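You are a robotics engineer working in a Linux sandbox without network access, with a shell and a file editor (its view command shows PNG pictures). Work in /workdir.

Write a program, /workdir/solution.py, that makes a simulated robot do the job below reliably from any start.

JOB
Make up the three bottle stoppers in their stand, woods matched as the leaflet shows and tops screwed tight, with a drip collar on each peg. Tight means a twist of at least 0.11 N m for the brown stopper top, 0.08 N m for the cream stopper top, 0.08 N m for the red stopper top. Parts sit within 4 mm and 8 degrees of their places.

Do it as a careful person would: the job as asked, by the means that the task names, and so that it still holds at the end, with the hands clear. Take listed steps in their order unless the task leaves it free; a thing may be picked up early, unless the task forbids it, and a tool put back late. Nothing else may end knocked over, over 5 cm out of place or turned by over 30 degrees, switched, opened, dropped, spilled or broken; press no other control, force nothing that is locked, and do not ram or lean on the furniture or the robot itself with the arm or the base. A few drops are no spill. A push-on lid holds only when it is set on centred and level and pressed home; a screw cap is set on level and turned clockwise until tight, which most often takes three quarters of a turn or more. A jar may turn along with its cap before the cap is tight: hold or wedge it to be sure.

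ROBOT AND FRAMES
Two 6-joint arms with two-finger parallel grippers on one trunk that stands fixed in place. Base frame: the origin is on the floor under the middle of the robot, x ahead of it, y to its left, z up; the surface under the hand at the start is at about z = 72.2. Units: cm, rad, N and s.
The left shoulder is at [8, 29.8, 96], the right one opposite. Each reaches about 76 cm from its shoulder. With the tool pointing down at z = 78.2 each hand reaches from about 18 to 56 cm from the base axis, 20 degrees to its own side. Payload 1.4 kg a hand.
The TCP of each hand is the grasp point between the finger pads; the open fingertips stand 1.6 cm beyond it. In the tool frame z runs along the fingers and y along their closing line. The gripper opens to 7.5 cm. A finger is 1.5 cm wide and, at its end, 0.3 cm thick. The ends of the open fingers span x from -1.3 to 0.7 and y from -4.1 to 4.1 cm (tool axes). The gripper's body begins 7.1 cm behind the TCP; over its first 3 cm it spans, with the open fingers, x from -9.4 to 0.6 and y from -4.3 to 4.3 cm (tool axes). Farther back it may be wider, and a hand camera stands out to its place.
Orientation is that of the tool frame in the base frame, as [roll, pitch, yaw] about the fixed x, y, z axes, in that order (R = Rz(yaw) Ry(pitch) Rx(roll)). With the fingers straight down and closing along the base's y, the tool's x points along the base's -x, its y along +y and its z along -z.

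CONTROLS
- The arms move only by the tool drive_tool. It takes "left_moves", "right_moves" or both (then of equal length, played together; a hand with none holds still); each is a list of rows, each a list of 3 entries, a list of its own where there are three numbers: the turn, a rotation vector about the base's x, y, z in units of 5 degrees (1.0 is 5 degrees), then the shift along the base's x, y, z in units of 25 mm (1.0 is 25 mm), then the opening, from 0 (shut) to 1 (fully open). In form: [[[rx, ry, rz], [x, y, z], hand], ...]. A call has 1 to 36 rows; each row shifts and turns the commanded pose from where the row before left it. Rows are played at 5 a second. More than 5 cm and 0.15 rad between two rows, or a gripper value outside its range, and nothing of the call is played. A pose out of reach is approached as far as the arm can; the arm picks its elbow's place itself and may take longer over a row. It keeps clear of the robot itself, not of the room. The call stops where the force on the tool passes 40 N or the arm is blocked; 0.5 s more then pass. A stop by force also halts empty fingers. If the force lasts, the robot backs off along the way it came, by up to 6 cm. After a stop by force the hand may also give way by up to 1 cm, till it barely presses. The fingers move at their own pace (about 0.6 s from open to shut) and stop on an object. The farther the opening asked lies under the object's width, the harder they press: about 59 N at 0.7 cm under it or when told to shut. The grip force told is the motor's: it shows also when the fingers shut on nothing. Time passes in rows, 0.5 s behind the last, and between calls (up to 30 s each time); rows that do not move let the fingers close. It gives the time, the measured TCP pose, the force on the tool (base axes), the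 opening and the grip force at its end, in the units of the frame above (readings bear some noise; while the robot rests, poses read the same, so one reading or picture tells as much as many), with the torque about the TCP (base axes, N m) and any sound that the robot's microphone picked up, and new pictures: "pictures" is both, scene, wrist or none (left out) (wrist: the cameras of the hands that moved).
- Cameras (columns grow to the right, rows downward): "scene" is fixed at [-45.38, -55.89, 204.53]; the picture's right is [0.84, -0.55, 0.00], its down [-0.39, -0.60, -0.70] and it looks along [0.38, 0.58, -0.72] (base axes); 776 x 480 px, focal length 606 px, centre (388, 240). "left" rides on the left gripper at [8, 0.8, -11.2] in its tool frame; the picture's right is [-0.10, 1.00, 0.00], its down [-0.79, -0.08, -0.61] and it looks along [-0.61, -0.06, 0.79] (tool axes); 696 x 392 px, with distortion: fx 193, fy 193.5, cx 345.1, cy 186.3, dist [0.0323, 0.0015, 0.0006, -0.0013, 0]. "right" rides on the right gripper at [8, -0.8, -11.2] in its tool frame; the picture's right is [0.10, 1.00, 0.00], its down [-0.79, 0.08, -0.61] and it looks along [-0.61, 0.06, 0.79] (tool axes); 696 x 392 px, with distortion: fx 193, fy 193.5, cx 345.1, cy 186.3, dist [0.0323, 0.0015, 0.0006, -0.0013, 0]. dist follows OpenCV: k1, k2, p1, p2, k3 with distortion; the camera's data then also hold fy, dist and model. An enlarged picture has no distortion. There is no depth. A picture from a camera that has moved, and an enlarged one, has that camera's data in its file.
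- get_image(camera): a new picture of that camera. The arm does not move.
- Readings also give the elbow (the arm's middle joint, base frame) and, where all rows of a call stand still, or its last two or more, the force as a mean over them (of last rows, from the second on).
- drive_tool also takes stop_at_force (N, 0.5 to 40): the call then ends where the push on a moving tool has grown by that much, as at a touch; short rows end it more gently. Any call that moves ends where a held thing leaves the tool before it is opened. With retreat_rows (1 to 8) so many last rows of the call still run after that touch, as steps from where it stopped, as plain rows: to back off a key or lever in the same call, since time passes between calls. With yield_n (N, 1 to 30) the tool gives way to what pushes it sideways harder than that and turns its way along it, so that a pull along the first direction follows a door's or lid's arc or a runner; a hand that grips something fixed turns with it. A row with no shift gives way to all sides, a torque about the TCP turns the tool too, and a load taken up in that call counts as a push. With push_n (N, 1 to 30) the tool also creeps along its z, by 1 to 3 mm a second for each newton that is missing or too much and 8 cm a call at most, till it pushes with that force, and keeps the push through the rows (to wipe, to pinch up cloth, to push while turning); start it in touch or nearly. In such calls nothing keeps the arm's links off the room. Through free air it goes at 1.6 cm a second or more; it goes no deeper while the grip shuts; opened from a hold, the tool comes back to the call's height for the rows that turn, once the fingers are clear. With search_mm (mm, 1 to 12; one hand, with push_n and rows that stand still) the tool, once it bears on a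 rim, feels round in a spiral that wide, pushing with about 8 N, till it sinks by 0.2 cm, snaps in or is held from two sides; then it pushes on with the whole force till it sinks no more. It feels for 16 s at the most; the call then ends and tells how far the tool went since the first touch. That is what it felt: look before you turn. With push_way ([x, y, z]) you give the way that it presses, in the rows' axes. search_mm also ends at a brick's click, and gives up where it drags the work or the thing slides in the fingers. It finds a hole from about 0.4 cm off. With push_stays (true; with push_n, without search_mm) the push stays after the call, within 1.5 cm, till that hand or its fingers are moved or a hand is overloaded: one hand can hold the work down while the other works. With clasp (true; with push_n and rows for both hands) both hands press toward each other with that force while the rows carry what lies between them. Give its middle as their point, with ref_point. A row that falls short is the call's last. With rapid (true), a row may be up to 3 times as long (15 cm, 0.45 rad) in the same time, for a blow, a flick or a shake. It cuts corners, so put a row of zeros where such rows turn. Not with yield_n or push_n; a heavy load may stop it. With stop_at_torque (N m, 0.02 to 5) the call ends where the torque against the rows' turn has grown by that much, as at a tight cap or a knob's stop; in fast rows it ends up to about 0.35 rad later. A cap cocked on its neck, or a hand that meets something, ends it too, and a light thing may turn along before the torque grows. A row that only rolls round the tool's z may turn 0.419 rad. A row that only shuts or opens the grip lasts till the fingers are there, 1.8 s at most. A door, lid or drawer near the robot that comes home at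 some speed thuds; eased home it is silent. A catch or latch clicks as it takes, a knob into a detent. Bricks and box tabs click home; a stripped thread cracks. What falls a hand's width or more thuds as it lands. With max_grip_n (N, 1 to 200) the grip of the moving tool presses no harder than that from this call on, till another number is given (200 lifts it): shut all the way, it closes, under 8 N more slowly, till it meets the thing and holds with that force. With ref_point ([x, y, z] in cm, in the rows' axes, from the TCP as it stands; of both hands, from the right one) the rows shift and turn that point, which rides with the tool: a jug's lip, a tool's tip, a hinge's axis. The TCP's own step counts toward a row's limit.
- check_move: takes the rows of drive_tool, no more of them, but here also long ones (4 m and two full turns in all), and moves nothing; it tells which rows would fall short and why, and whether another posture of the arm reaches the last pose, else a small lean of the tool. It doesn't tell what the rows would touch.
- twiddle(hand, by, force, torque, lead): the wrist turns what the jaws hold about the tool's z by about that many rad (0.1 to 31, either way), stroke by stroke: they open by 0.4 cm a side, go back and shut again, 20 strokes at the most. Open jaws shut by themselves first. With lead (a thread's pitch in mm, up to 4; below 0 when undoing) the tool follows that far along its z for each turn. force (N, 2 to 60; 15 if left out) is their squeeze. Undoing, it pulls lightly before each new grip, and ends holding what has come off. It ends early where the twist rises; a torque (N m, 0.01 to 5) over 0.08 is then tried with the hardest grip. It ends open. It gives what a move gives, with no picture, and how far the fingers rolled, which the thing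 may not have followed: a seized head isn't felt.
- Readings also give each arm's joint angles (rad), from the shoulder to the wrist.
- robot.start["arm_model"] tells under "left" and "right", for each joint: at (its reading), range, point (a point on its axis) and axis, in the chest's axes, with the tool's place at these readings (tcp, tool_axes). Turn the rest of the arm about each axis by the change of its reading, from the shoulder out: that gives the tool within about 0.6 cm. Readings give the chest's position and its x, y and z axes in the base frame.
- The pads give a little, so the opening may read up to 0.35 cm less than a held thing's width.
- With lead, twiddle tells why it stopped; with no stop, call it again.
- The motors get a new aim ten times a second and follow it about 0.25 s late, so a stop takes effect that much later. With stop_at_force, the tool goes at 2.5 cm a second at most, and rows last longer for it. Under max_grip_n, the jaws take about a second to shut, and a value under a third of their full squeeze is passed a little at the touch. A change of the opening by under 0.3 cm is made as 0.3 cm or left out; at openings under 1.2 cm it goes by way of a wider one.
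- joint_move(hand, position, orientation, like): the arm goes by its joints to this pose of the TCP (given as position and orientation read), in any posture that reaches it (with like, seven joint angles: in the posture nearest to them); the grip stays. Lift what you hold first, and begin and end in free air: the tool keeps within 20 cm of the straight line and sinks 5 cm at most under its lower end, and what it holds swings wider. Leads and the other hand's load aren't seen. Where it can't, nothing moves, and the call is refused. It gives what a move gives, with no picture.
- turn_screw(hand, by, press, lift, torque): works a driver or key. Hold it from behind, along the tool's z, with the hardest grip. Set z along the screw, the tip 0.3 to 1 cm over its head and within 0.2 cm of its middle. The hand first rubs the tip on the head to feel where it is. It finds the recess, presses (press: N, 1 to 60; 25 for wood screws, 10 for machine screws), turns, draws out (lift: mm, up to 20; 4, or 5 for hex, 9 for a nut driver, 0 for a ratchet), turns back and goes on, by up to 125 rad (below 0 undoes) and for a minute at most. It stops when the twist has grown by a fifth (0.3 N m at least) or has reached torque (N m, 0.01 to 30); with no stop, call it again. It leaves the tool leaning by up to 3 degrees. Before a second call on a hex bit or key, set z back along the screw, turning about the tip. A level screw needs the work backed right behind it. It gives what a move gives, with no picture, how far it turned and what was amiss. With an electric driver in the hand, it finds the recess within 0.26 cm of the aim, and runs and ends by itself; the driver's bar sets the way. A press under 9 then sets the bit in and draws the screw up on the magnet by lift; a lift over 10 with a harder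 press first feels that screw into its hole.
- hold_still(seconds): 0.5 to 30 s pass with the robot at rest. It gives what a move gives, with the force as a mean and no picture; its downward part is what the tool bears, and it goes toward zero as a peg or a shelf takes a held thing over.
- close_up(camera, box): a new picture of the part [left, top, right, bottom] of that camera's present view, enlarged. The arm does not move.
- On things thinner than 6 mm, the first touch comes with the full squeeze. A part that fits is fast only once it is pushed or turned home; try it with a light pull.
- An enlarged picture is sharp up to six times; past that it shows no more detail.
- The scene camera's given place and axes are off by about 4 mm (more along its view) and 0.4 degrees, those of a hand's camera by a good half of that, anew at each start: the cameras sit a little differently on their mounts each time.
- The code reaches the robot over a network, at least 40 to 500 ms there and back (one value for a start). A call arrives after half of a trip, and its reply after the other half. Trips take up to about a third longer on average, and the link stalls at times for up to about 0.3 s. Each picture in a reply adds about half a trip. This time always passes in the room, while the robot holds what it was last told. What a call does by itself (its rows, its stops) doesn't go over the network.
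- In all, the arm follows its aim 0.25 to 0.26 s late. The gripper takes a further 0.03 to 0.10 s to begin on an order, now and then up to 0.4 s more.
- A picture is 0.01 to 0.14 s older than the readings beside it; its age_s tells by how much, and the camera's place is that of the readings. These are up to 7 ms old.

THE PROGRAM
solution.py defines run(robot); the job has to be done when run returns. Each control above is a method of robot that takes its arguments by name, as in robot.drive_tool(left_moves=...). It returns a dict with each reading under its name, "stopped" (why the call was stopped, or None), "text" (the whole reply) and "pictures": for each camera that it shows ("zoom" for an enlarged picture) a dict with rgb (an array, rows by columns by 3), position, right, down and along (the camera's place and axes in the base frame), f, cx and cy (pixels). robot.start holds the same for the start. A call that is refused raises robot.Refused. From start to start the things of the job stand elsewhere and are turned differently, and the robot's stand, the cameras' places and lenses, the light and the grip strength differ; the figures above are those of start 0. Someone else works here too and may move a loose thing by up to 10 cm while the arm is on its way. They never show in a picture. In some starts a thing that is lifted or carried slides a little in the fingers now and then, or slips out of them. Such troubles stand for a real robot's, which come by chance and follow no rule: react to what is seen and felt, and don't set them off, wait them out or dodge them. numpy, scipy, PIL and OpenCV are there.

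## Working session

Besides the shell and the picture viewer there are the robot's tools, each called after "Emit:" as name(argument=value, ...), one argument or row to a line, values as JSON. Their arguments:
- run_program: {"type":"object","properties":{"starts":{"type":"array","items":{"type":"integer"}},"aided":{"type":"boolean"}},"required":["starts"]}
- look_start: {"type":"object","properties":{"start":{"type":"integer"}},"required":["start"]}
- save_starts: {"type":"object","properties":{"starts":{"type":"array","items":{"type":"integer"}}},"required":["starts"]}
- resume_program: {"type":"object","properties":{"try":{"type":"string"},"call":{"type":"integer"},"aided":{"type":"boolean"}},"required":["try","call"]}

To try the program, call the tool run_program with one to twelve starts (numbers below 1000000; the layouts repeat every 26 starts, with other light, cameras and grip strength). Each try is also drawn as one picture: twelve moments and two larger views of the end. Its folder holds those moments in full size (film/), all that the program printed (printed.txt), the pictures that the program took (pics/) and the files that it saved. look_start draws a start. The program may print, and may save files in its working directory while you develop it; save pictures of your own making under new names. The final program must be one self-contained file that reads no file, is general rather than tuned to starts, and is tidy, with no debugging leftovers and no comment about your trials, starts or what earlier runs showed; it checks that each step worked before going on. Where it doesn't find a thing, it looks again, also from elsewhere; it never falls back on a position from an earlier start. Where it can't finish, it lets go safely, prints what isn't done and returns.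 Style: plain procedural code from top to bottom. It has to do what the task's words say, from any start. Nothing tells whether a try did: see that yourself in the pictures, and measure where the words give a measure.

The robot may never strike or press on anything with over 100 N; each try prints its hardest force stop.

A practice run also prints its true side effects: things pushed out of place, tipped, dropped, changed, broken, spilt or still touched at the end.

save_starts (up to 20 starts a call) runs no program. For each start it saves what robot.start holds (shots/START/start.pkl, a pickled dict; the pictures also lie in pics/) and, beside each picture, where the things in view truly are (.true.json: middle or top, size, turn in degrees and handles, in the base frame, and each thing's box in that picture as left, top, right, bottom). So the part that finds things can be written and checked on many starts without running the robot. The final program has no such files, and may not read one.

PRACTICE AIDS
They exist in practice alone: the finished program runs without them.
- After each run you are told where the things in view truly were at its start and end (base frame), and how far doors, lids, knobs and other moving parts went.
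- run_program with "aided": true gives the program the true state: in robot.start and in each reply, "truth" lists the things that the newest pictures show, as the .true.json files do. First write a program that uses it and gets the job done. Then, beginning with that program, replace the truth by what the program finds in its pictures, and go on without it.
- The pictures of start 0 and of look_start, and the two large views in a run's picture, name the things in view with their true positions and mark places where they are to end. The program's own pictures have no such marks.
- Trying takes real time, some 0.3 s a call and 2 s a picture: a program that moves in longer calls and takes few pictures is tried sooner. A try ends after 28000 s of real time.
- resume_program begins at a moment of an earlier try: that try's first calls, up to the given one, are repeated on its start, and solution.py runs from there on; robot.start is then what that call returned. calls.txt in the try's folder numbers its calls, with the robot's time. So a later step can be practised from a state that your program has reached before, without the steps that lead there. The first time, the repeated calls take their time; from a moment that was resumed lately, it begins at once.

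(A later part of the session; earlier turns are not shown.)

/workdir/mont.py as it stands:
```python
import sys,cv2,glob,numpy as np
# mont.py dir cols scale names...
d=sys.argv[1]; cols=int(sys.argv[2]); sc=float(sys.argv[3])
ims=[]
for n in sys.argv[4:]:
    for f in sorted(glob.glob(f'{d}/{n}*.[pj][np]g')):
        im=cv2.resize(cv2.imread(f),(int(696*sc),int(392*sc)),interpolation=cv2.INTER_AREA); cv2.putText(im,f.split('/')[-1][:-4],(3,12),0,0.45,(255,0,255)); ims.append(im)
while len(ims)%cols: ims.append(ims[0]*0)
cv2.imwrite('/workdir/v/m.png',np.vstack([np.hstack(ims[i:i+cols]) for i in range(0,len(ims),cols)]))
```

```bash
cd /workdir && cat src/e_looking.py
```

```text
# ---------------------------------------------------------------- looking round

# For the left arm, mirrored for the right: x, y, z, heading and lean; the first in the base frame.
PARKED = (22, 48, 97, 35, 0)
FIRST_LOOKS = [(33, 17, 97, -15, 8), (30, 8, 97, -30, 5), (36, 26, 97, -25, 15), (28, 22, 101, 10, 10), (36, 6, 99, -50, 15)]
ROUND = [(-12, 28, 19, -5, -8), (-3, 35, 18, -35, 0), (4, 27, 18, -10, 5), (3, 16, 18, 35, 10), (4, 5, 19, -25, 10),
         (-7, 6, 20, -70, 0), (-9, 18, 20, 55, 0)]


def mirrored(hand, x, y, z, heading, lean):
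    return np.array([x, y * SIDE[hand], z], float), tool_axes(heading * SIDE[hand], lean)


def swing_to(hand, q):
    """Goes straight by the joints, high above everything."""
    drive(hand, list(zip(*link_frames(hand, joint_path(arms[hand]['q'], q)[1:])[-1])))


def park(hand):
    q = solve_joints(hand, mirrored(hand, *PARKED))
    if np.abs(q - arms[hand]['q']).max() > 0.1:
        (travel_to_joints if arms[hand]['sightings'] else swing_to)(hand, q)


def things_in_view():
    return known_things() + [(arm['held']['shape'], compose(tool_pose(hand), arm['hold']))
                             for hand, arm in arms.items() if arm['held'] is not None]


def carried(place, stand):
    """Where a thing at this pose gets to when the stand is moved."""
    on_it = (np.abs(in_stand_axes(place[0])) < (1, 12, 9)).all()
    return compose(stand, compose(inverse(world['stand']), place)) if on_it else place


def stand_outline(pose, view):
    """The points and tangents of the edges that the stand and its pegs would show at a pose."""
    origin = view['eye'][0]
    things = [(shape, carried(place, pose)) for shape, place in things_in_view()]
    edges = visible_edges(view, placed_edges(STAND_EDGES, pose))[:, :6]
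    edges = edges[~hidden_by(things, edges[:, :3], origin)]
    for peg in things[:len(PEGS)]:
        points, tangents, shown = outline(*peg, origin)
        shown &= in_sight(view, points) & ~hidden_by(things[len(PEGS):], points, origin)
        edges = np.vstack([edges, np.c_[points, tangents][shown][::2]])
    return edges[:, :3], edges[:, 3:]


def search_stand(view, spread):
    """The pose within a spread of x, y and turn in which the stand lays its edges on the strongest gradients."""
    points, tangents = stand_outline(world['stand'], view)
    ends = in_stand_axes(np.array([points, points + 0.02 * tangents]))[:, None]
    tensors = gradients(view, 1.5)

    def poses(trials):
        return compose(world['stand'], (trials * (1, 1, 0), about_z(trials[..., 2])))

    def score(trials):
        places, axes = poses(trials)
        pixels, ahead = project(view, places[:, None] + ends @ np.swapaxes(axes, 1, 2))
        normals = unit(ahead - pixels)[..., ::-1] * (1, -1)
        across = np.sqrt(np.abs(gradient_across(sample(tensors, pixels), normals)))
        return (across / (across + 7) * in_frame(view, pixels)).mean(1) - 0.01 * np.linalg.norm(trials * (1, 1, 10), axis=1)

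    return poses(search_on_table(score, np.zeros(3), np.array(spread))[0])


def stand_shift(view, pose):
    """How far the stand's edges in the picture are from their old places, on average, if it stands at a pose."""
    shown = stand_outline(pose, view)[0]
    return np.linalg.norm(in_stand_axes(shown) - (shown - pose[0]) @ pose[1], axis=1).mean()


def follow_stand(view):
    """The stand is loose: where the picture shows it off its place on the board, it is found anew, with all in it."""
    old = world['stand']
    if len(stand_outline(old, view)[0]) < 45 or np.linalg.norm(view['eye'][0] - old[0]) > 32:
        return
    doubt = doubt_along(np.eye(3), (0.2, 0.2, 0.08), (0.003, 0.003, 0.02))
    for spread in (None, (2, 2, 0.15), (11, 11, 0.4)):
        start = search_stand(view, spread) if spread else old
        pose, share, count = fit_edges(stand_outline, start, [view], doubt, (0.4, 0.3, 0.2, 0.15, 0.15))
        dev_log('  follow', spread, share, count, difference(old, pose) * [1, 1, 1, 57, 57, 57]) if spread or share < 0.55 else None  #dev
        if share > 0.55 and count >= 40:
            break
    else:
        return
    if stand_shift(view, pose) < 0.45:
        return
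    by_board = dict(view)
    track(by_board, BOARD_EDGES, (8, 5, 3, 2), view['eye'], doubt_along(np.eye(3), (0.3,) * 3, (0.012,) * 3))
    dev_log('  by board', stand_shift(view, pose), stand_shift(by_board, compose(by_board['eye'], compose(inverse(view['eye']), pose))))  #dev
    if stand_shift(by_board, compose(by_board['eye'], compose(inverse(view['eye']), pose))) < 0.45:
        return
    new = pose[0] * (1, 1, 0), about_z(math.atan2(pose[1][1, 0], pose[1][0, 0]))
    dev_log('STAND', new[0], math.degrees(math.atan2(new[1][1, 0], new[1][0, 0])), share, count, dev_stand())  #dev
    for part in world['parts']:
        if part['pose'] is not None:
            part['pose'] = carried(part['pose'], new)
    world['stand'] = new


def look(hand):
    view = photograph(hand)
    if len(arms[hand]['sightings']) > len(ROUND):
        follow_stand(view)
    view['sighted'] = sight(view)
    return view


def find_board(hand):
    for place in FIRST_LOOKS:
        swing_to(hand, solve_joints(hand, mirrored(hand, *place)))
        view = look(hand)
        if view['sighted']:
            return view
    raise Trouble('the parts board was not found')


def look_round(hand):
    """Wide pictures of the hand's half of the board, from other places in each survey."""
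    park(OTHER[hand])
    views = [] if arms[hand]['sightings'] else [find_board(hand)]
    for x, y, z, heading, lean in ROUND + math.sin(2 * world['surveys']) * np.array([2, 4, 0, 25, 0]):
        poses = [mirrored(hand, x, y, z, heading, lean + more) for more in range(0, 50, 5)]
        for pose in [pose for pose in poses if joint_room(reach(hand, pose)[0]) > 0.08
                     and gaps(pose, hand_balls(hand, FULL_OPENING))[1] > 0.5][:1]:
            travel(hand, pose)
            views.append(look(hand))
    arms[hand]['sample view'] = views[-1]
    return views


def viewpoints(hand):
    """Reachable poses clear of everything, each with the view that the camera would have."""
    x, y, heading, lean = np.array(list(itertools.product(range(-18, 15, 8), range(-6, 45, 8), range(-90, 91, 30),
                                                          (-12, 8, 28)))).T
    poses = np.c_[x, y * SIDE[hand], np.full(len(x), 16.0)], tool_axes(heading, lean)
    q = rough_joints(hand, poses)
    usable = (joint_room(q) > 0.12) & (np.minimum(*gaps(poses, hand_balls(hand, FULL_OPENING))) > 4)
    model = arms[hand]['sample view']
    mount = compose(inverse(model['tool']), model['eye'])
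    return [(pose, angles, dict(model, eye=compose(pose, mount)))
            for pose, angles in zip(zip(poses[0][usable], poses[1][usable]), q[usable])]


def inspect(hand, spots, times=3, closely=True):
    """Pictures of each spot from several sides."""
    if not spots:
        return []
    park(OTHER[hand])
    spots = np.array(spots)
    corners = spots[:, None] + np.array([[2.5, 0, 0], [-2.5, 0, 0], [0, 2.5, 0], [0, -2.5, 0], [0, 0, 4]])
    choices = viewpoints(hand)
    backs = np.array([view['eye'][0] for _, _, view in choices])[:, None] - spots
    far, backs = np.linalg.norm(backs, axis=2), unit(backs)
    worth = np.array([(in_picture(view, corners).all(1) & in_sight(view, spots + 0.5 * UP)) for _, _, view in choices])
    worth = worth * np.minimum(1, 28 / far) * (0.4 + 0.6 * backs[..., 2]) * (far < 45)
    seen, views = np.zeros(len(spots)), []
    for _ in range(3 * times):
        gains = worth * (seen < times)
        ways = np.array([np.abs(q - arms[hand]['q']).max() for _, q, _ in choices])
        best = (gains.sum(1) / (1 + 0.15 * ways)).argmax()
        if gains[best].max() < 0.15:
            break
        travel(hand, choices[best][0])
        views.append(look(hand))
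        wide, zooms = views[-1], []
        for i in np.nonzero(gains[best] > 0.15)[0]:
            if closely and not any(in_picture(zoom, corners[i]).all() for zoom in zooms):
                zooms.append(close_up(wide, spots[i] + UP, 5.0))
            seen[i] += 1
            worth[:, i] *= np.minimum(1, np.linalg.norm(backs[:, i] - backs[best, i], axis=1) / 0.55)
        views += zooms
    return views


def nearer_hand(point):
    return min(SIDE, key=lambda hand: np.linalg.norm((shoulder(hand) - point)[:2]))


def take_stock(hand, views):
    """Looks closer at what the wide pictures show, beginning with this hand, till the lost parts are found."""
    tried = []
    for _ in range(4):
        if not lost_parts():
            break
        spots = busy_spots([view for view in views if not view['enlarged']], known_things())
        spots = [spot for spot in spots if all(np.linalg.norm(spot - other) > 1.5 for other in tried)][:len(lost_parts()) + 2]
        tried += spots
        for looker in (hand, OTHER[hand]):
            mine = [spot for spot in spots if nearer_hand(spot) == looker]
            if mine and lost_parts():
                views = views + inspect(looker, mine)
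                recognise(views, mine)
                hand = looker


def survey():
    """Ties both arms to the board and finds the leaflet and the parts."""
    views = []
    for hand in SIDE:
        first = not arms[hand]['sightings']
        if first and arms[OTHER[hand]]['sightings']:
            arms[hand].update(foot=arms[OTHER[hand]]['errors'][0], foot_spread=np.array([1.5, 1.5, 0.7, 0.008, 0.008, 0.02]))
            calibrate(hand)
        own = look_round(hand)
        if first:
            measure_mount(hand, own)
        views += own
    world['surveys'] += 1
    find_leaflet(views)
    take_stock('right', views)
```

```bash
cd /workdir && cat src/c_search.py
```

```text
# ---------------------------------------------------------------- finding the parts

# The ways that each shape may lie: the tilt of its axis, and into how many headings that is split.
POSTURES = {'cone': ((0, 1), (64, 30), (77, 30), (91, 30)), 'ring': ((0, 1), (36, 10), (65, 12), (90, 16)),
            'collar': ((0, 1), (26, 10), (60, 12), (90, 16)), 'red top': ((0, 1), (80, 14), (105, 14), (180, 1)),
            'brown top': ((0, 1), (72, 18), (100, 18)), 'cream top': ((0, 1), (70, 14), (90, 18), (110, 14))}
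POSTURES.update({shape: ((75, 45), (84, 45)) for shape in TOP_HEIGHTS})

# The woods and the steel against the grey board: logarithms of red to green, green to blue and brightness.
COLOURS = {'red': (0.72, 0.18, -0.45), 'brown': (0.3, 0.2, -0.57), 'cream': (0.06, 0.11, 0.35), 'steel': (0.03, 0.0, -0.2)}
COLOUR_SPREADS = {'red': (0.13, 0.1, 0.2), 'brown': (0.06, 0.08, 0.2), 'cream': (0.04, 0.05, 0.22), 'steel': (0.06, 0.07, 0.4)}


def known_things(but=()):
    """The shapes and poses of the pegs and of the parts whose places are known."""
    return ([('peg', on_stand(y, STAND[1][2])) for y in PEGS.values()]
            + [(part['shape'], part['pose']) for part in world['parts']
               if part['pose'] is not None and not any(part is other for other in but)])


def gradients(view, blur):
    """The products of a picture's gradients across and down, relative to its brightness."""
    soft = softened(view, blur)
    gain = 100 / (50 + soft.mean(2, keepdims=True)) * math.hypot(blur, 1.1) / 8
    across, down = cv2.Sobel(soft, -1, 1, 0) * gain, cv2.Sobel(soft, -1, 0, 1) * gain
    return np.dstack([(across * across).sum(2), (across * down).sum(2), (down * down).sum(2)])


def gradient_across(tensor, normals):
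    """The square of the gradient along each normal."""
    x, y = normals[..., 0], normals[..., 1]
    return tensor[..., 0] * x * x + 2 * tensor[..., 1] * x * y + tensor[..., 2] * y * y


def search_on_table(score, centre, spread):
    """The x, y and turn within the spread round a centre that get the best score, and that score."""
    draws = np.random.default_rng(0).uniform(-1, 1, (9000, 3))
    trials = centre + draws * spread
    for count, shrink in ((12, 0.1), (6, 0.03), (3, 0.01)):
        scores = np.concatenate([score(some) for some in np.array_split(trials, 9)])
        trials = (trials[np.argsort(-scores)[:count], None] + draws[:150] * spread * shrink).reshape(-1, 3)
    scores = score(trials)
    return trials[scores.argmax()], scores.max()


def find_leaflet(views):
    """Finds the leaflet's easel as the white sheet behind the board."""
    rim = [(way, z) for way in (-1, 1) for z in np.arange(1, 20, 2.0) / 15 - 1] + [(y, -1) for y in np.arange(-0.95, 1, 0.1)]
    inner, outer = [np.array([(0, y * (21.06 + out), 15 + z * (15 + out)) for y, z in rim]) for out in (-0.5, 0.5)]
    views = [view for view in views if in_picture(view, np.array([[27, y, 1.0] for y in range(-20, 21, 5)])).sum() > 2]

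    def frames(trials):
        return trials * (1, 1, 0) + (TABLE + 0.63) * UP, about_z(trials[..., 2]) @ about_y(LEAFLET_LEAN)

    def score(trials):
        places, axes = frames(trials)
        total = np.zeros(len(trials))
        for view in views:
            pixels = [project(view, places[:, None] + points @ np.swapaxes(axes, 1, 2)) for points in (inner, outer)]
            white, beside = [colours_at(view, p)[..., 2] for p in pixels]
            free = in_frame(view, pixels[0]) & in_frame(view, pixels[1])
            total += (np.clip((white - beside) / (white + beside + 40), -0.15, 0.15) * free).sum(1)
        return total

    best, merit = search_on_table(score, np.array([26.0, 0, 0]), np.array([9, 22, 0.45]))
    dev_log('leaflet', best, merit, len(views))  #dev
    if merit > 3:
        world['leaflet'] = frames(best)


def busy_pixels(view, known):
    """Where a picture shows edges that no known thing accounts for, and where it can't tell."""
    tensor = gradients(view, 0.7)
    busy = np.clip(np.sqrt(tensor[..., 0] + tensor[..., 2]) / 8 - 0.6, 0, 1)
    edges = visible_edges(view, np.vstack([furniture_edges(), box_edges(RACK, 1.0, True),
                                           placed_edges(box_edges(STAND, 1.0, True), world['stand'])]))
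    for a, b in zip(*[np.int32(np.rint(project(view, edges[:, :3] + way * edges[:, 3:6]))) for way in (-0.55, 0.55)]):
        cv2.line(busy, a, b, 0, 5)
    covered = view['blocked'].copy()
    solids = [pose[0] + skin(shape) @ pose[1].T for shape, pose in known]
    if world['leaflet'] is not None:
        sheet = np.array([(0, y, z) for y in np.linspace(-21.3, 21.3, 9) for z in (-0.9, 5, 10, 15)])
        solids.append(world['leaflet'][0] + sheet @ world['leaflet'][1].T)
    for points in solids:
        ahead = points[unit(points - view['eye'][0]) @ view['eye'][1][:, 2] > 0.3]
        if len(ahead) > 2:
            cv2.fillConvexPoly(covered, cv2.convexHull(np.int32(np.rint(project(view, ahead)))), 255)
    busy[cv2.dilate(covered, np.ones((7, 7), np.uint8)) > 0] = 0
    return busy, covered


def busy_spots(views, known):
    """Places on the board and the table where the pictures agree on something lying or standing, the surest first."""
    grid = np.stack(np.meshgrid(np.arange(-18.5, 32, 0.25), np.arange(-52, 58, 0.25), [0.0], indexing='ij'), -1)[:, :, 0]
    grid[..., 2] = surface_height(grid)
    total, weight = np.zeros((2, 3) + grid.shape[:2])
    for view in views:
        busy, covered = busy_pixels(view, known)
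        for level, height in enumerate((1.3, 3.5, 6.3)):
            points = grid + height * UP
            pixels, far = project(view, points), np.linalg.norm(points - view['eye'][0], axis=-1)
            seen = np.float32(in_sight(view, points) & (far < 55) & (sample(covered, pixels) == 0))
            shown = cv2.GaussianBlur(seen, (0, 0), 5)
            density = cv2.GaussianBlur(sample(busy, pixels) * seen, (0, 0), 5) / (shown + 0.01) * 25 / far
            trust = shown ** 3 * (25 / far) ** 2
            total[level] += trust * np.log(1 + density / 0.02)
            weight[level] += trust
    low, half_way, high = total / (weight + 0.2)
    vote = np.float32(np.maximum(low, 1.1 * np.minimum(half_way, high)))
    vote -= 0.8 * np.maximum(*[cv2.morphologyEx(vote, cv2.MORPH_OPEN, np.ones(line, np.uint8)) for line in ((1, 99), (99, 1))])
    world['vote'] = vote  #dev
    peaks = (vote == cv2.dilate(vote, np.ones((13, 13), np.uint8))) & (vote > 0.5)
    return list(grid[peaks][np.argsort(-vote[peaks])] + 1.4 * UP)


def best_views(views, point, count):
    """The sharpest pictures of a place, each from another side."""
    around = point + np.array([[0, 0, 0], [2, 0, 0], [-2, 0, 0], [0, 2, 0], [0, -2, 0], [0, 0, 3]])
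    merits = [in_sight(view, around).mean() ** 3 * view['focal'][0] / np.linalg.norm(view['eye'][0] - point) for view in views]
    chosen = []
    for i in np.argsort(merits)[::-1]:
        if merits[i] > 1 and all(np.linalg.norm(views[i]['eye'][0] - other['eye'][0]) > 2 for other in chosen):
            chosen.append(views[i])
    return chosen[:count]


def resting_scores(shape, axes, spot, views, tensors):
    """For each of these turns, the foot of the resting shape round a spot whose edges meet the most gradient, and that score."""
    half = axes[:, :, 2] * length(shape) / 2
    reach_out = max(2.0, 0.38 * length(shape))
    steps = np.array([(x, y, 0.0) for x in np.arange(-reach_out, reach_out + 0.1, 0.4)
                      for y in np.arange(-reach_out, reach_out + 0.1, 0.4) if math.hypot(x, y) < reach_out + 0.2])
    hull = skin(shape)[::2] @ np.swapaxes(axes, 1, 2) - half[:, None]
    centres = spot * (1, 1, 0) + steps + np.zeros((len(axes), 1, 1))
    centres[..., 2] = (surface_height(centres[:, :, None] + hull[:, None], 0.3) - hull[:, None, :, 2]).max(-1)
    usual = np.median(centres, 1)
    scores = np.zeros(centres.shape[:2])
    for view, whole in zip(views, tensors):
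        points, tangents, shown = outline(shape, (usual - half, axes), view['eye'][0])
        which = np.nonzero(shown & in_sight(view, points) & (np.arange(shown.shape[1]) % 2 == 0))
        pixels, normals = edge_normals(view, points[which], tangents[which])
        shifts = project(view, centres) - project(view, usual)[:, None]
        tensor = sample(whole, np.float32(pixels)[:, None] + np.float32(shifts)[which[0]])
        across = gradient_across(tensor, np.float32(normals)[:, None])
        strength = np.sqrt(np.maximum(3 * across - 2 * (tensor[..., 0] + tensor[..., 2]), 0))
        scores += np.float32(which[0] == np.arange(len(axes))[:, None]) @ (strength / (strength + 7) - 0.3)
    return centres[np.arange(len(axes)), scores.argmax(1)] - half, scores.max(1)


def likely_poses(shape, spot, views, tensors):
    """The three likeliest of a shape's resting poses round a spot that are not alike, with their scores."""
    axes = np.array([about_z(2 * math.pi * i / ways) @ about_y(math.radians(tilt))
                     for tilt, ways in POSTURES[shape] for i in range(ways)])
    batches = [resting_scores(shape, some, spot, views, tensors) for some in np.array_split(axes, len(axes) // 15)]
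    feet, scores = [np.concatenate(column) for column in zip(*batches)]
    best = []
    for i in np.argsort(-scores):
        if len(best) < 3 and all(angle_between(axes[i, :, 2], pose[1][:, 2]) > 40 for _, pose in best):
            best.append((scores[i], (feet[i], axes[i])))
    return best


def colour_of(shape, pose, views):
    """The colour of a part's outer faces that look up, against the board's grey."""
    corners = np.array(PROFILES[shape], float)
    steps = np.roll(corners, -1, 0) - corners
    angles = np.arange(16) * math.pi / 8
    faces = [(corner + step * share, unit(step[::-1] * (1, -1))) for corner, step in zip(corners, steps)
             for share in (0.35, 0.65) if step[1] >= 0 and np.linalg.norm(step) > 0.5]
    points = pose[0] + np.vstack([round_axis(*place, angles) for place, _ in faces]) @ pose[1].T
    normals = np.vstack([round_axis(*normal, angles) for _, normal in faces]) @ pose[1].T
    colours = []
    for view in views:
        good = ((unit(view['eye'][0] - points) * normals).sum(1) > 0.35) & in_sight(view, points)
        good &= normals[:, 2] > min(0.4, normals[good, 2].max(initial=0) - 0.1)
        if good.sum() > 4 and board_grey(view) is not None:
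            colour = np.median(colours_at(view, project(view, points[good])), 0)
            red, green, blue = np.log((colour + 3) / board_grey(view))
            colours.append((red - green, green - blue, (red + green + blue) / 3))
    return np.median(colours, 0) if colours else None


def colour_miss(colour, wood):
    return 3.0 if colour is None else float(np.linalg.norm((colour - COLOURS[wood]) / COLOUR_SPREADS[wood]))


LOOSE = np.diag([0.5, 0.5, 0.3, 0.2, 0.2, 0.2]) ** 2
ENOUGH = {'cone': 0.32, 'ring': 0.45, 'top': 0.45, 'stopper': 0.32, 'collar': 0.45}


def fits_at(spot, views, shapes, known):
    """The shapes that may lie at a spot, each with its fitted pose and the share and number of edges met."""
    blurs = [round(0.13 * view['focal'][0] / np.linalg.norm(view['eye'][0] - spot)) for view in views]
    tensors = [gradients(view, min(max(blur, 1), 8)) for view, blur in zip(views, blurs)]
    guesses = [(score, shape, pose) for shape in shapes for score, pose in likely_poses(shape, spot, views, tensors)]
    least = max(0.0, 0.25 * max(score for score, _, _ in guesses))
    fits = [(shape, *fit_part(shape, pose, views, LOOSE, others=known)) for score, shape, pose in guesses if score > least]
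    fits.sort(key=lambda fit: ENOUGH[kind(fit[0])] - fit[2])
    for i, (shape, pose, share, _) in enumerate(fits[:3]):
        if not -0.15 < share - ENOUGH[kind(shape)] < 0.22:
            break
        fits[i] = shape, *fit_round_about(shape, pose, views, LOOSE, known)
    return fits


def candidates(views, wanted, known, spots):
    """Fitted parts of the wanted shapes and woods at the spots, the most convincing first."""
    found = []
    for spot in spots:
        near = best_views(views, spot, 4)
        if len(near) < 2:
            continue
        for shape, pose, share, count in fits_at(spot, near, sorted({shape for shape, _ in wanted}), known):
            colour = colour_of(shape, pose, near)
            for wood in sorted({wood for other, wood in wanted if other == shape}):
                miss = 0.0 if kind(shape) == 'stopper' else colour_miss(colour, wood)
                merit = share * min(1.0, count / 120) - 0.07 * max(0.0, miss - 2) - 0.005 * miss
                found.append((merit - ENOUGH[kind(shape)], shape, wood, pose))
    return sorted(found, key=lambda fit: -fit[0])


def rests_freely(shape, pose):
    """Whether a part at this pose lies on something and sinks into nothing."""
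    points = np.vstack([pose[0] + skin(shape) @ pose[1].T, middle(shape, pose)])
    gap = furniture_distance(points).min()
    for other, place in known_things():
        gap = min(gap, part_distance(points, other, place).min())
        if np.linalg.norm(middle(other, place) - middle(shape, pose)) < 1.4:
            return False
    return -0.45 < gap < 0.5


def lost_parts():
    return [part for part in world['parts'] if part['pose'] is None and all(arm['held'] is not part for arm in arms.values())]


def recognise(views, spots):
    """Gives the lost parts the poses of what is found at the spots."""
    wanted = [(part['shape'], part['wood']) for part in lost_parts()]
    dev_missed = len(lost_parts())  #dev
    for merit, shape, wood, pose in candidates(views, wanted, known_things(), spots):
        dev_log('    cand', wood, shape, middle(shape, pose), angle_between(pose[1][:, 2], UP), merit, rests_freely(shape, pose)) if merit > -0.1 and dev_missed < 3 else None  #dev
        takers = [part for part in lost_parts() if (part['shape'], part['wood']) == (shape, wood)]
        if merit > 0 and takers and rests_freely(shape, pose):
            takers[0]['pose'] = pose
            dev_log('found', wood, shape, middle(shape, pose), 'axis', pose[1][:, 2], 'merit', merit)  #dev
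    dev_missing(views, spots) if len(lost_parts()) == dev_missed else None  #dev
```

```bash
cd /workdir && cat seg.sh; sh seg.sh 038_start12 371 446 'twist\|seen\|FLANGE\|TAKE\|REGRIP\|MEET' 170 | head -50
```

```text
# seg.sh RUN FROM TO [grep pattern] [width]
awk -v a=$2 -v b=$3 '{n=substr($1,2)+0; if (n>=a && n<=b) print}' runs/$1/log.txt | grep -v "stops so far: [0-9]*$" | grep "${4:-.}" | sed 's/np.float64//g; s/\[ /[/g; s/  */ /g; s/ \]/]/g; s/^\[\([0-9]*\) [0-9]*s\]/\1/; s/0\././g' | cut -c1-${5:-170}
374 seen .49 214 [.11 -.51 .05 -. . -.04] err [.45 -.49 -.13] tilt 9.2/90
377 seen .5 418 [-.07 .07 -.05 . -. .] err [.37 -.42 -.17] tilt 9.0/90
386 twist 0 .03 [.01 -.05] w 2.37 3.38 [.05 -.19 .06]
392 twist 1 .06 [. -.12] w 2.37 3.38 [.12 -.15 .04]
398 twist 2 .04 [.04 -.03] w 2.39 3.38 [.16 -.2 .04]
404 twist 3 .03 [-.01 -.07] w 2.39 3.38 [.07 -.2 -.01]
410 twist 4 .01 [.01 -.02] w 2.39 3.38 [.06 -.2 -.01]
414 twist 5 .16 [.16 -.15] w 2.35 3.38 [.16 -.01 -.08]
415 MEET TROUBLE the right arm was stopped: stopped in row 8 (right hand): the held thing left the tool; the commanded pose is now the measured one .0
425 seen .46 216 [-.17 -.03 -.09 .01 -. -.06] err [.32 -.4 -.19] tilt 88.7/89
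428 seen .45 418 [-.07 .01 -.01 -. . -.01] err [.29 -.4 -.21] tilt 88.7/89
435 twist 0 .16 [.15 -.18] w 2.37 3.38 [-.11 -.03 -.]
436 twist 0 .29 [.23 -.34] w 2.37 3.38 [-.33 -.18 .04]
440 twist 1 .21 [.23 -.19] w 2.37 3.38 [-.26 -.16 -.]
```

```bash
cd /workdir && sed -n 405,420p runs/038_start12/calls.txt | cut -c1-260; ls runs/038_start12/ | grep -i 'mishap\|chuck\|back\|meet'; python mont.py runs/038_start12 3 0.6 z0377 z038 z041 2>&1 | tail -2
```

```text
405 456.3 s drive_tool
406 459.4 s drive_tool
407 460.8 s drive_tool
408 463.0 s drive_tool
409 465.3 s drive_tool
410 467.6 s drive_tool
411 468.6 s drive_tool
412 471.5 s drive_tool
413 472.9 s drive_tool
414 475.1 s drive_tool
415 478.1 s drive_tool
416 478.2 s get_image
417 479.1 s drive_tool
418 480.3 s drive_tool
419 481.5 s drive_tool
420 482.3 s drive_tool
z0338_meet.jpg
z0341_meet.jpg
z0347_chucked.jpg
z0358_mishap.jpg
z0362_back.jpg
z0374_meet.jpg
z0377_meet.jpg
z0383_chucked.jpg
z0416_mishap.jpg
z0425_meet.jpg
z0428_meet.jpg
z0434_chucked.jpg
```

```bash
cd /workdir && python mont.py runs/038_start12 3 0.7 z0347 z0358 z0362 z0383 z0416 z0434 2>&1 | tail -2; sh seg.sh 038_start12 260 372 'twist\|seen\|FLANGE\|TAKE\|REGRIP\|MEET\|hold\|gripped' 170 | head -50
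```

```text
268 gripped 3.34 of 3.58 waist [-.06 -.32 .66]
271 hold brown top .82 34 slid [-.01 .05 .2] [.53 .06 .35] err [.13 .2 .05] tilt 73.2/76 ray [.36 .89 -.28]
287 gripped 3.36 of 3.48 waist [-.24 -.02 .38]
290 hold brown top .58 64 slid [.26 .01 -.29] [-.24 -.64 .09] err [-.06 .04 .17] tilt .8/1 ray [.67 -.26 -.7]
293 hold brown top .58 64 slid [.08 -.07 -.03] [.12 -.27 -.04] err [-.2 -.03 .16] tilt .5/1 ray [.71 .11 -.7]
297 hold brown top .58 62 slid [-.09 .02 -.05] [-.38 .04 .13] err [-.14 -. .17] tilt .6/2 ray [.7 .1 -.71]
316 hold brown top .6 64 slid [-.05 .06 .08] [.49 1.73 -.19] err [-.01 .07 .15] tilt 1.8/3 ray [.7 .1 -.71]
327 REGRIP [-.05 .02 .1] -> [-.27 .05 .52] 3.36
332 MEET left h-112 l95 c-82 .32
335 hold loose brown stopper .5 176 slid [.25 .21 -.19] [-1.4 -2.97 .53] err [.14 .25 -.21] tilt 9.1/90 ray [.35 -.93 .12]
338 seen .51 216 [.04 -.56 .02 . -. -.02] err [.38 -.32 -.18] tilt 89.9/90
341 seen .5 420 [-.02 -.06 -.06 . -. .] err [.36 -.38 -.12] tilt 89.7/90
350 twist 0 -.01 [-. .03] w 2.37 3.34 [-.02 -.19 .09]
357 MEET TROUBLE sabotage 2.35
362 TAKE BACK .52 [-.25 .12 .13 -. . -.04] err [.05 -.15 -.13] tilt 9.1/90
366 REGRIP [.18 .1 .27] -> [-.28 -. .64] 3.42
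371 hold loose brown stopper .49 184 slid [-.01 .08 -.27] [-.42 -2.34 .19] err [.18 .06 -.16] tilt 89.9/90 ray [.34 -.93 .12]
```

View /workdir/v/m.png

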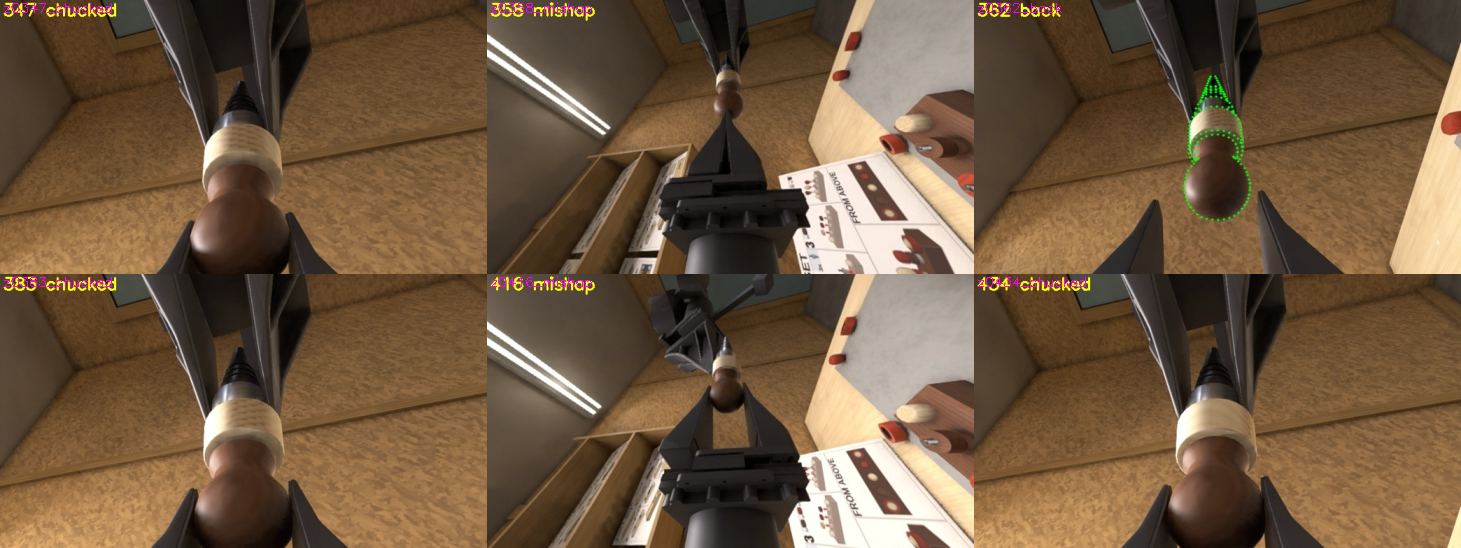

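```bash
cd /workdir && export OMP_NUM_THREADS=1 && python build.py && (time python t9.py) 2>&1 | tail -32 | cut -c1-200
```

```text
0 B[39.98  8.7 ] (13s)
1 B[46.88 -0.9 ] (16s)
2 B[41.7  -0.93] (9s)
3 B[41.68 -1.19] (15s)
5 B[41.44 -0.99] (12s)
7 B[41.29 -0.57] (17s)
10 B[41.51 -6.48] (11s)
12 B[46.5   9.15] (10s)
13 B[47.78  4.67] (11s)
14 B[48.14 -5.47] | btop 13.7 R[h75 l44 c-20>h-90 l46 c-17 @[-10. -33.]] R[h-105 l-35>h60 l37] (14s)
15 B[46.23  4.29] (13s)
16 B[42.91  4.08] (14s)
17 B[46.91  3.65] | scon 6.0 L[h9 l40 c-10>h63 l36 @[-12.  31.]] L[h75 l-35>h-0 l41] (12s)
18 B[43.47  3.93] (19s)
19 B[48.04 -0.53] | brin 6.9 L[h24 l47 c10>h-157 l-28 c7 @[-11.  -9.]] R[h-0 l25>h30 l25] (12s)
20 B[42.15  8.78] | ctop 13.4 R[h43 l44 c-28>h-64 l48 c-15 @[-12. -34.]] R[h-45 l-35>h60 l55] (10s)
22 B[48.71  4.06] | rtop 9.3 R[h7 l48 c10>h-59 l42 c-11 @[-10. -23.]] R[h105 l-35>h50 l52] (11s)
23 B[46.58  3.98] (11s)
24 B[40.59 -1.58] (7s)
25 B[51.26 -1.07] | crin 6.3 L[h-16 l42 c-10>h-11 l56 c-4 @[-11.   3.]] L[h-0 l30>h-30 l30] | ctop 12.2 R[h32 l48 c-10>h-0 l51 @[-11. -31.]] R[h75 l-35>h60 l55] (11s)

real	2m9.671s
user	3m46.054s
sys	0m10.818s
```

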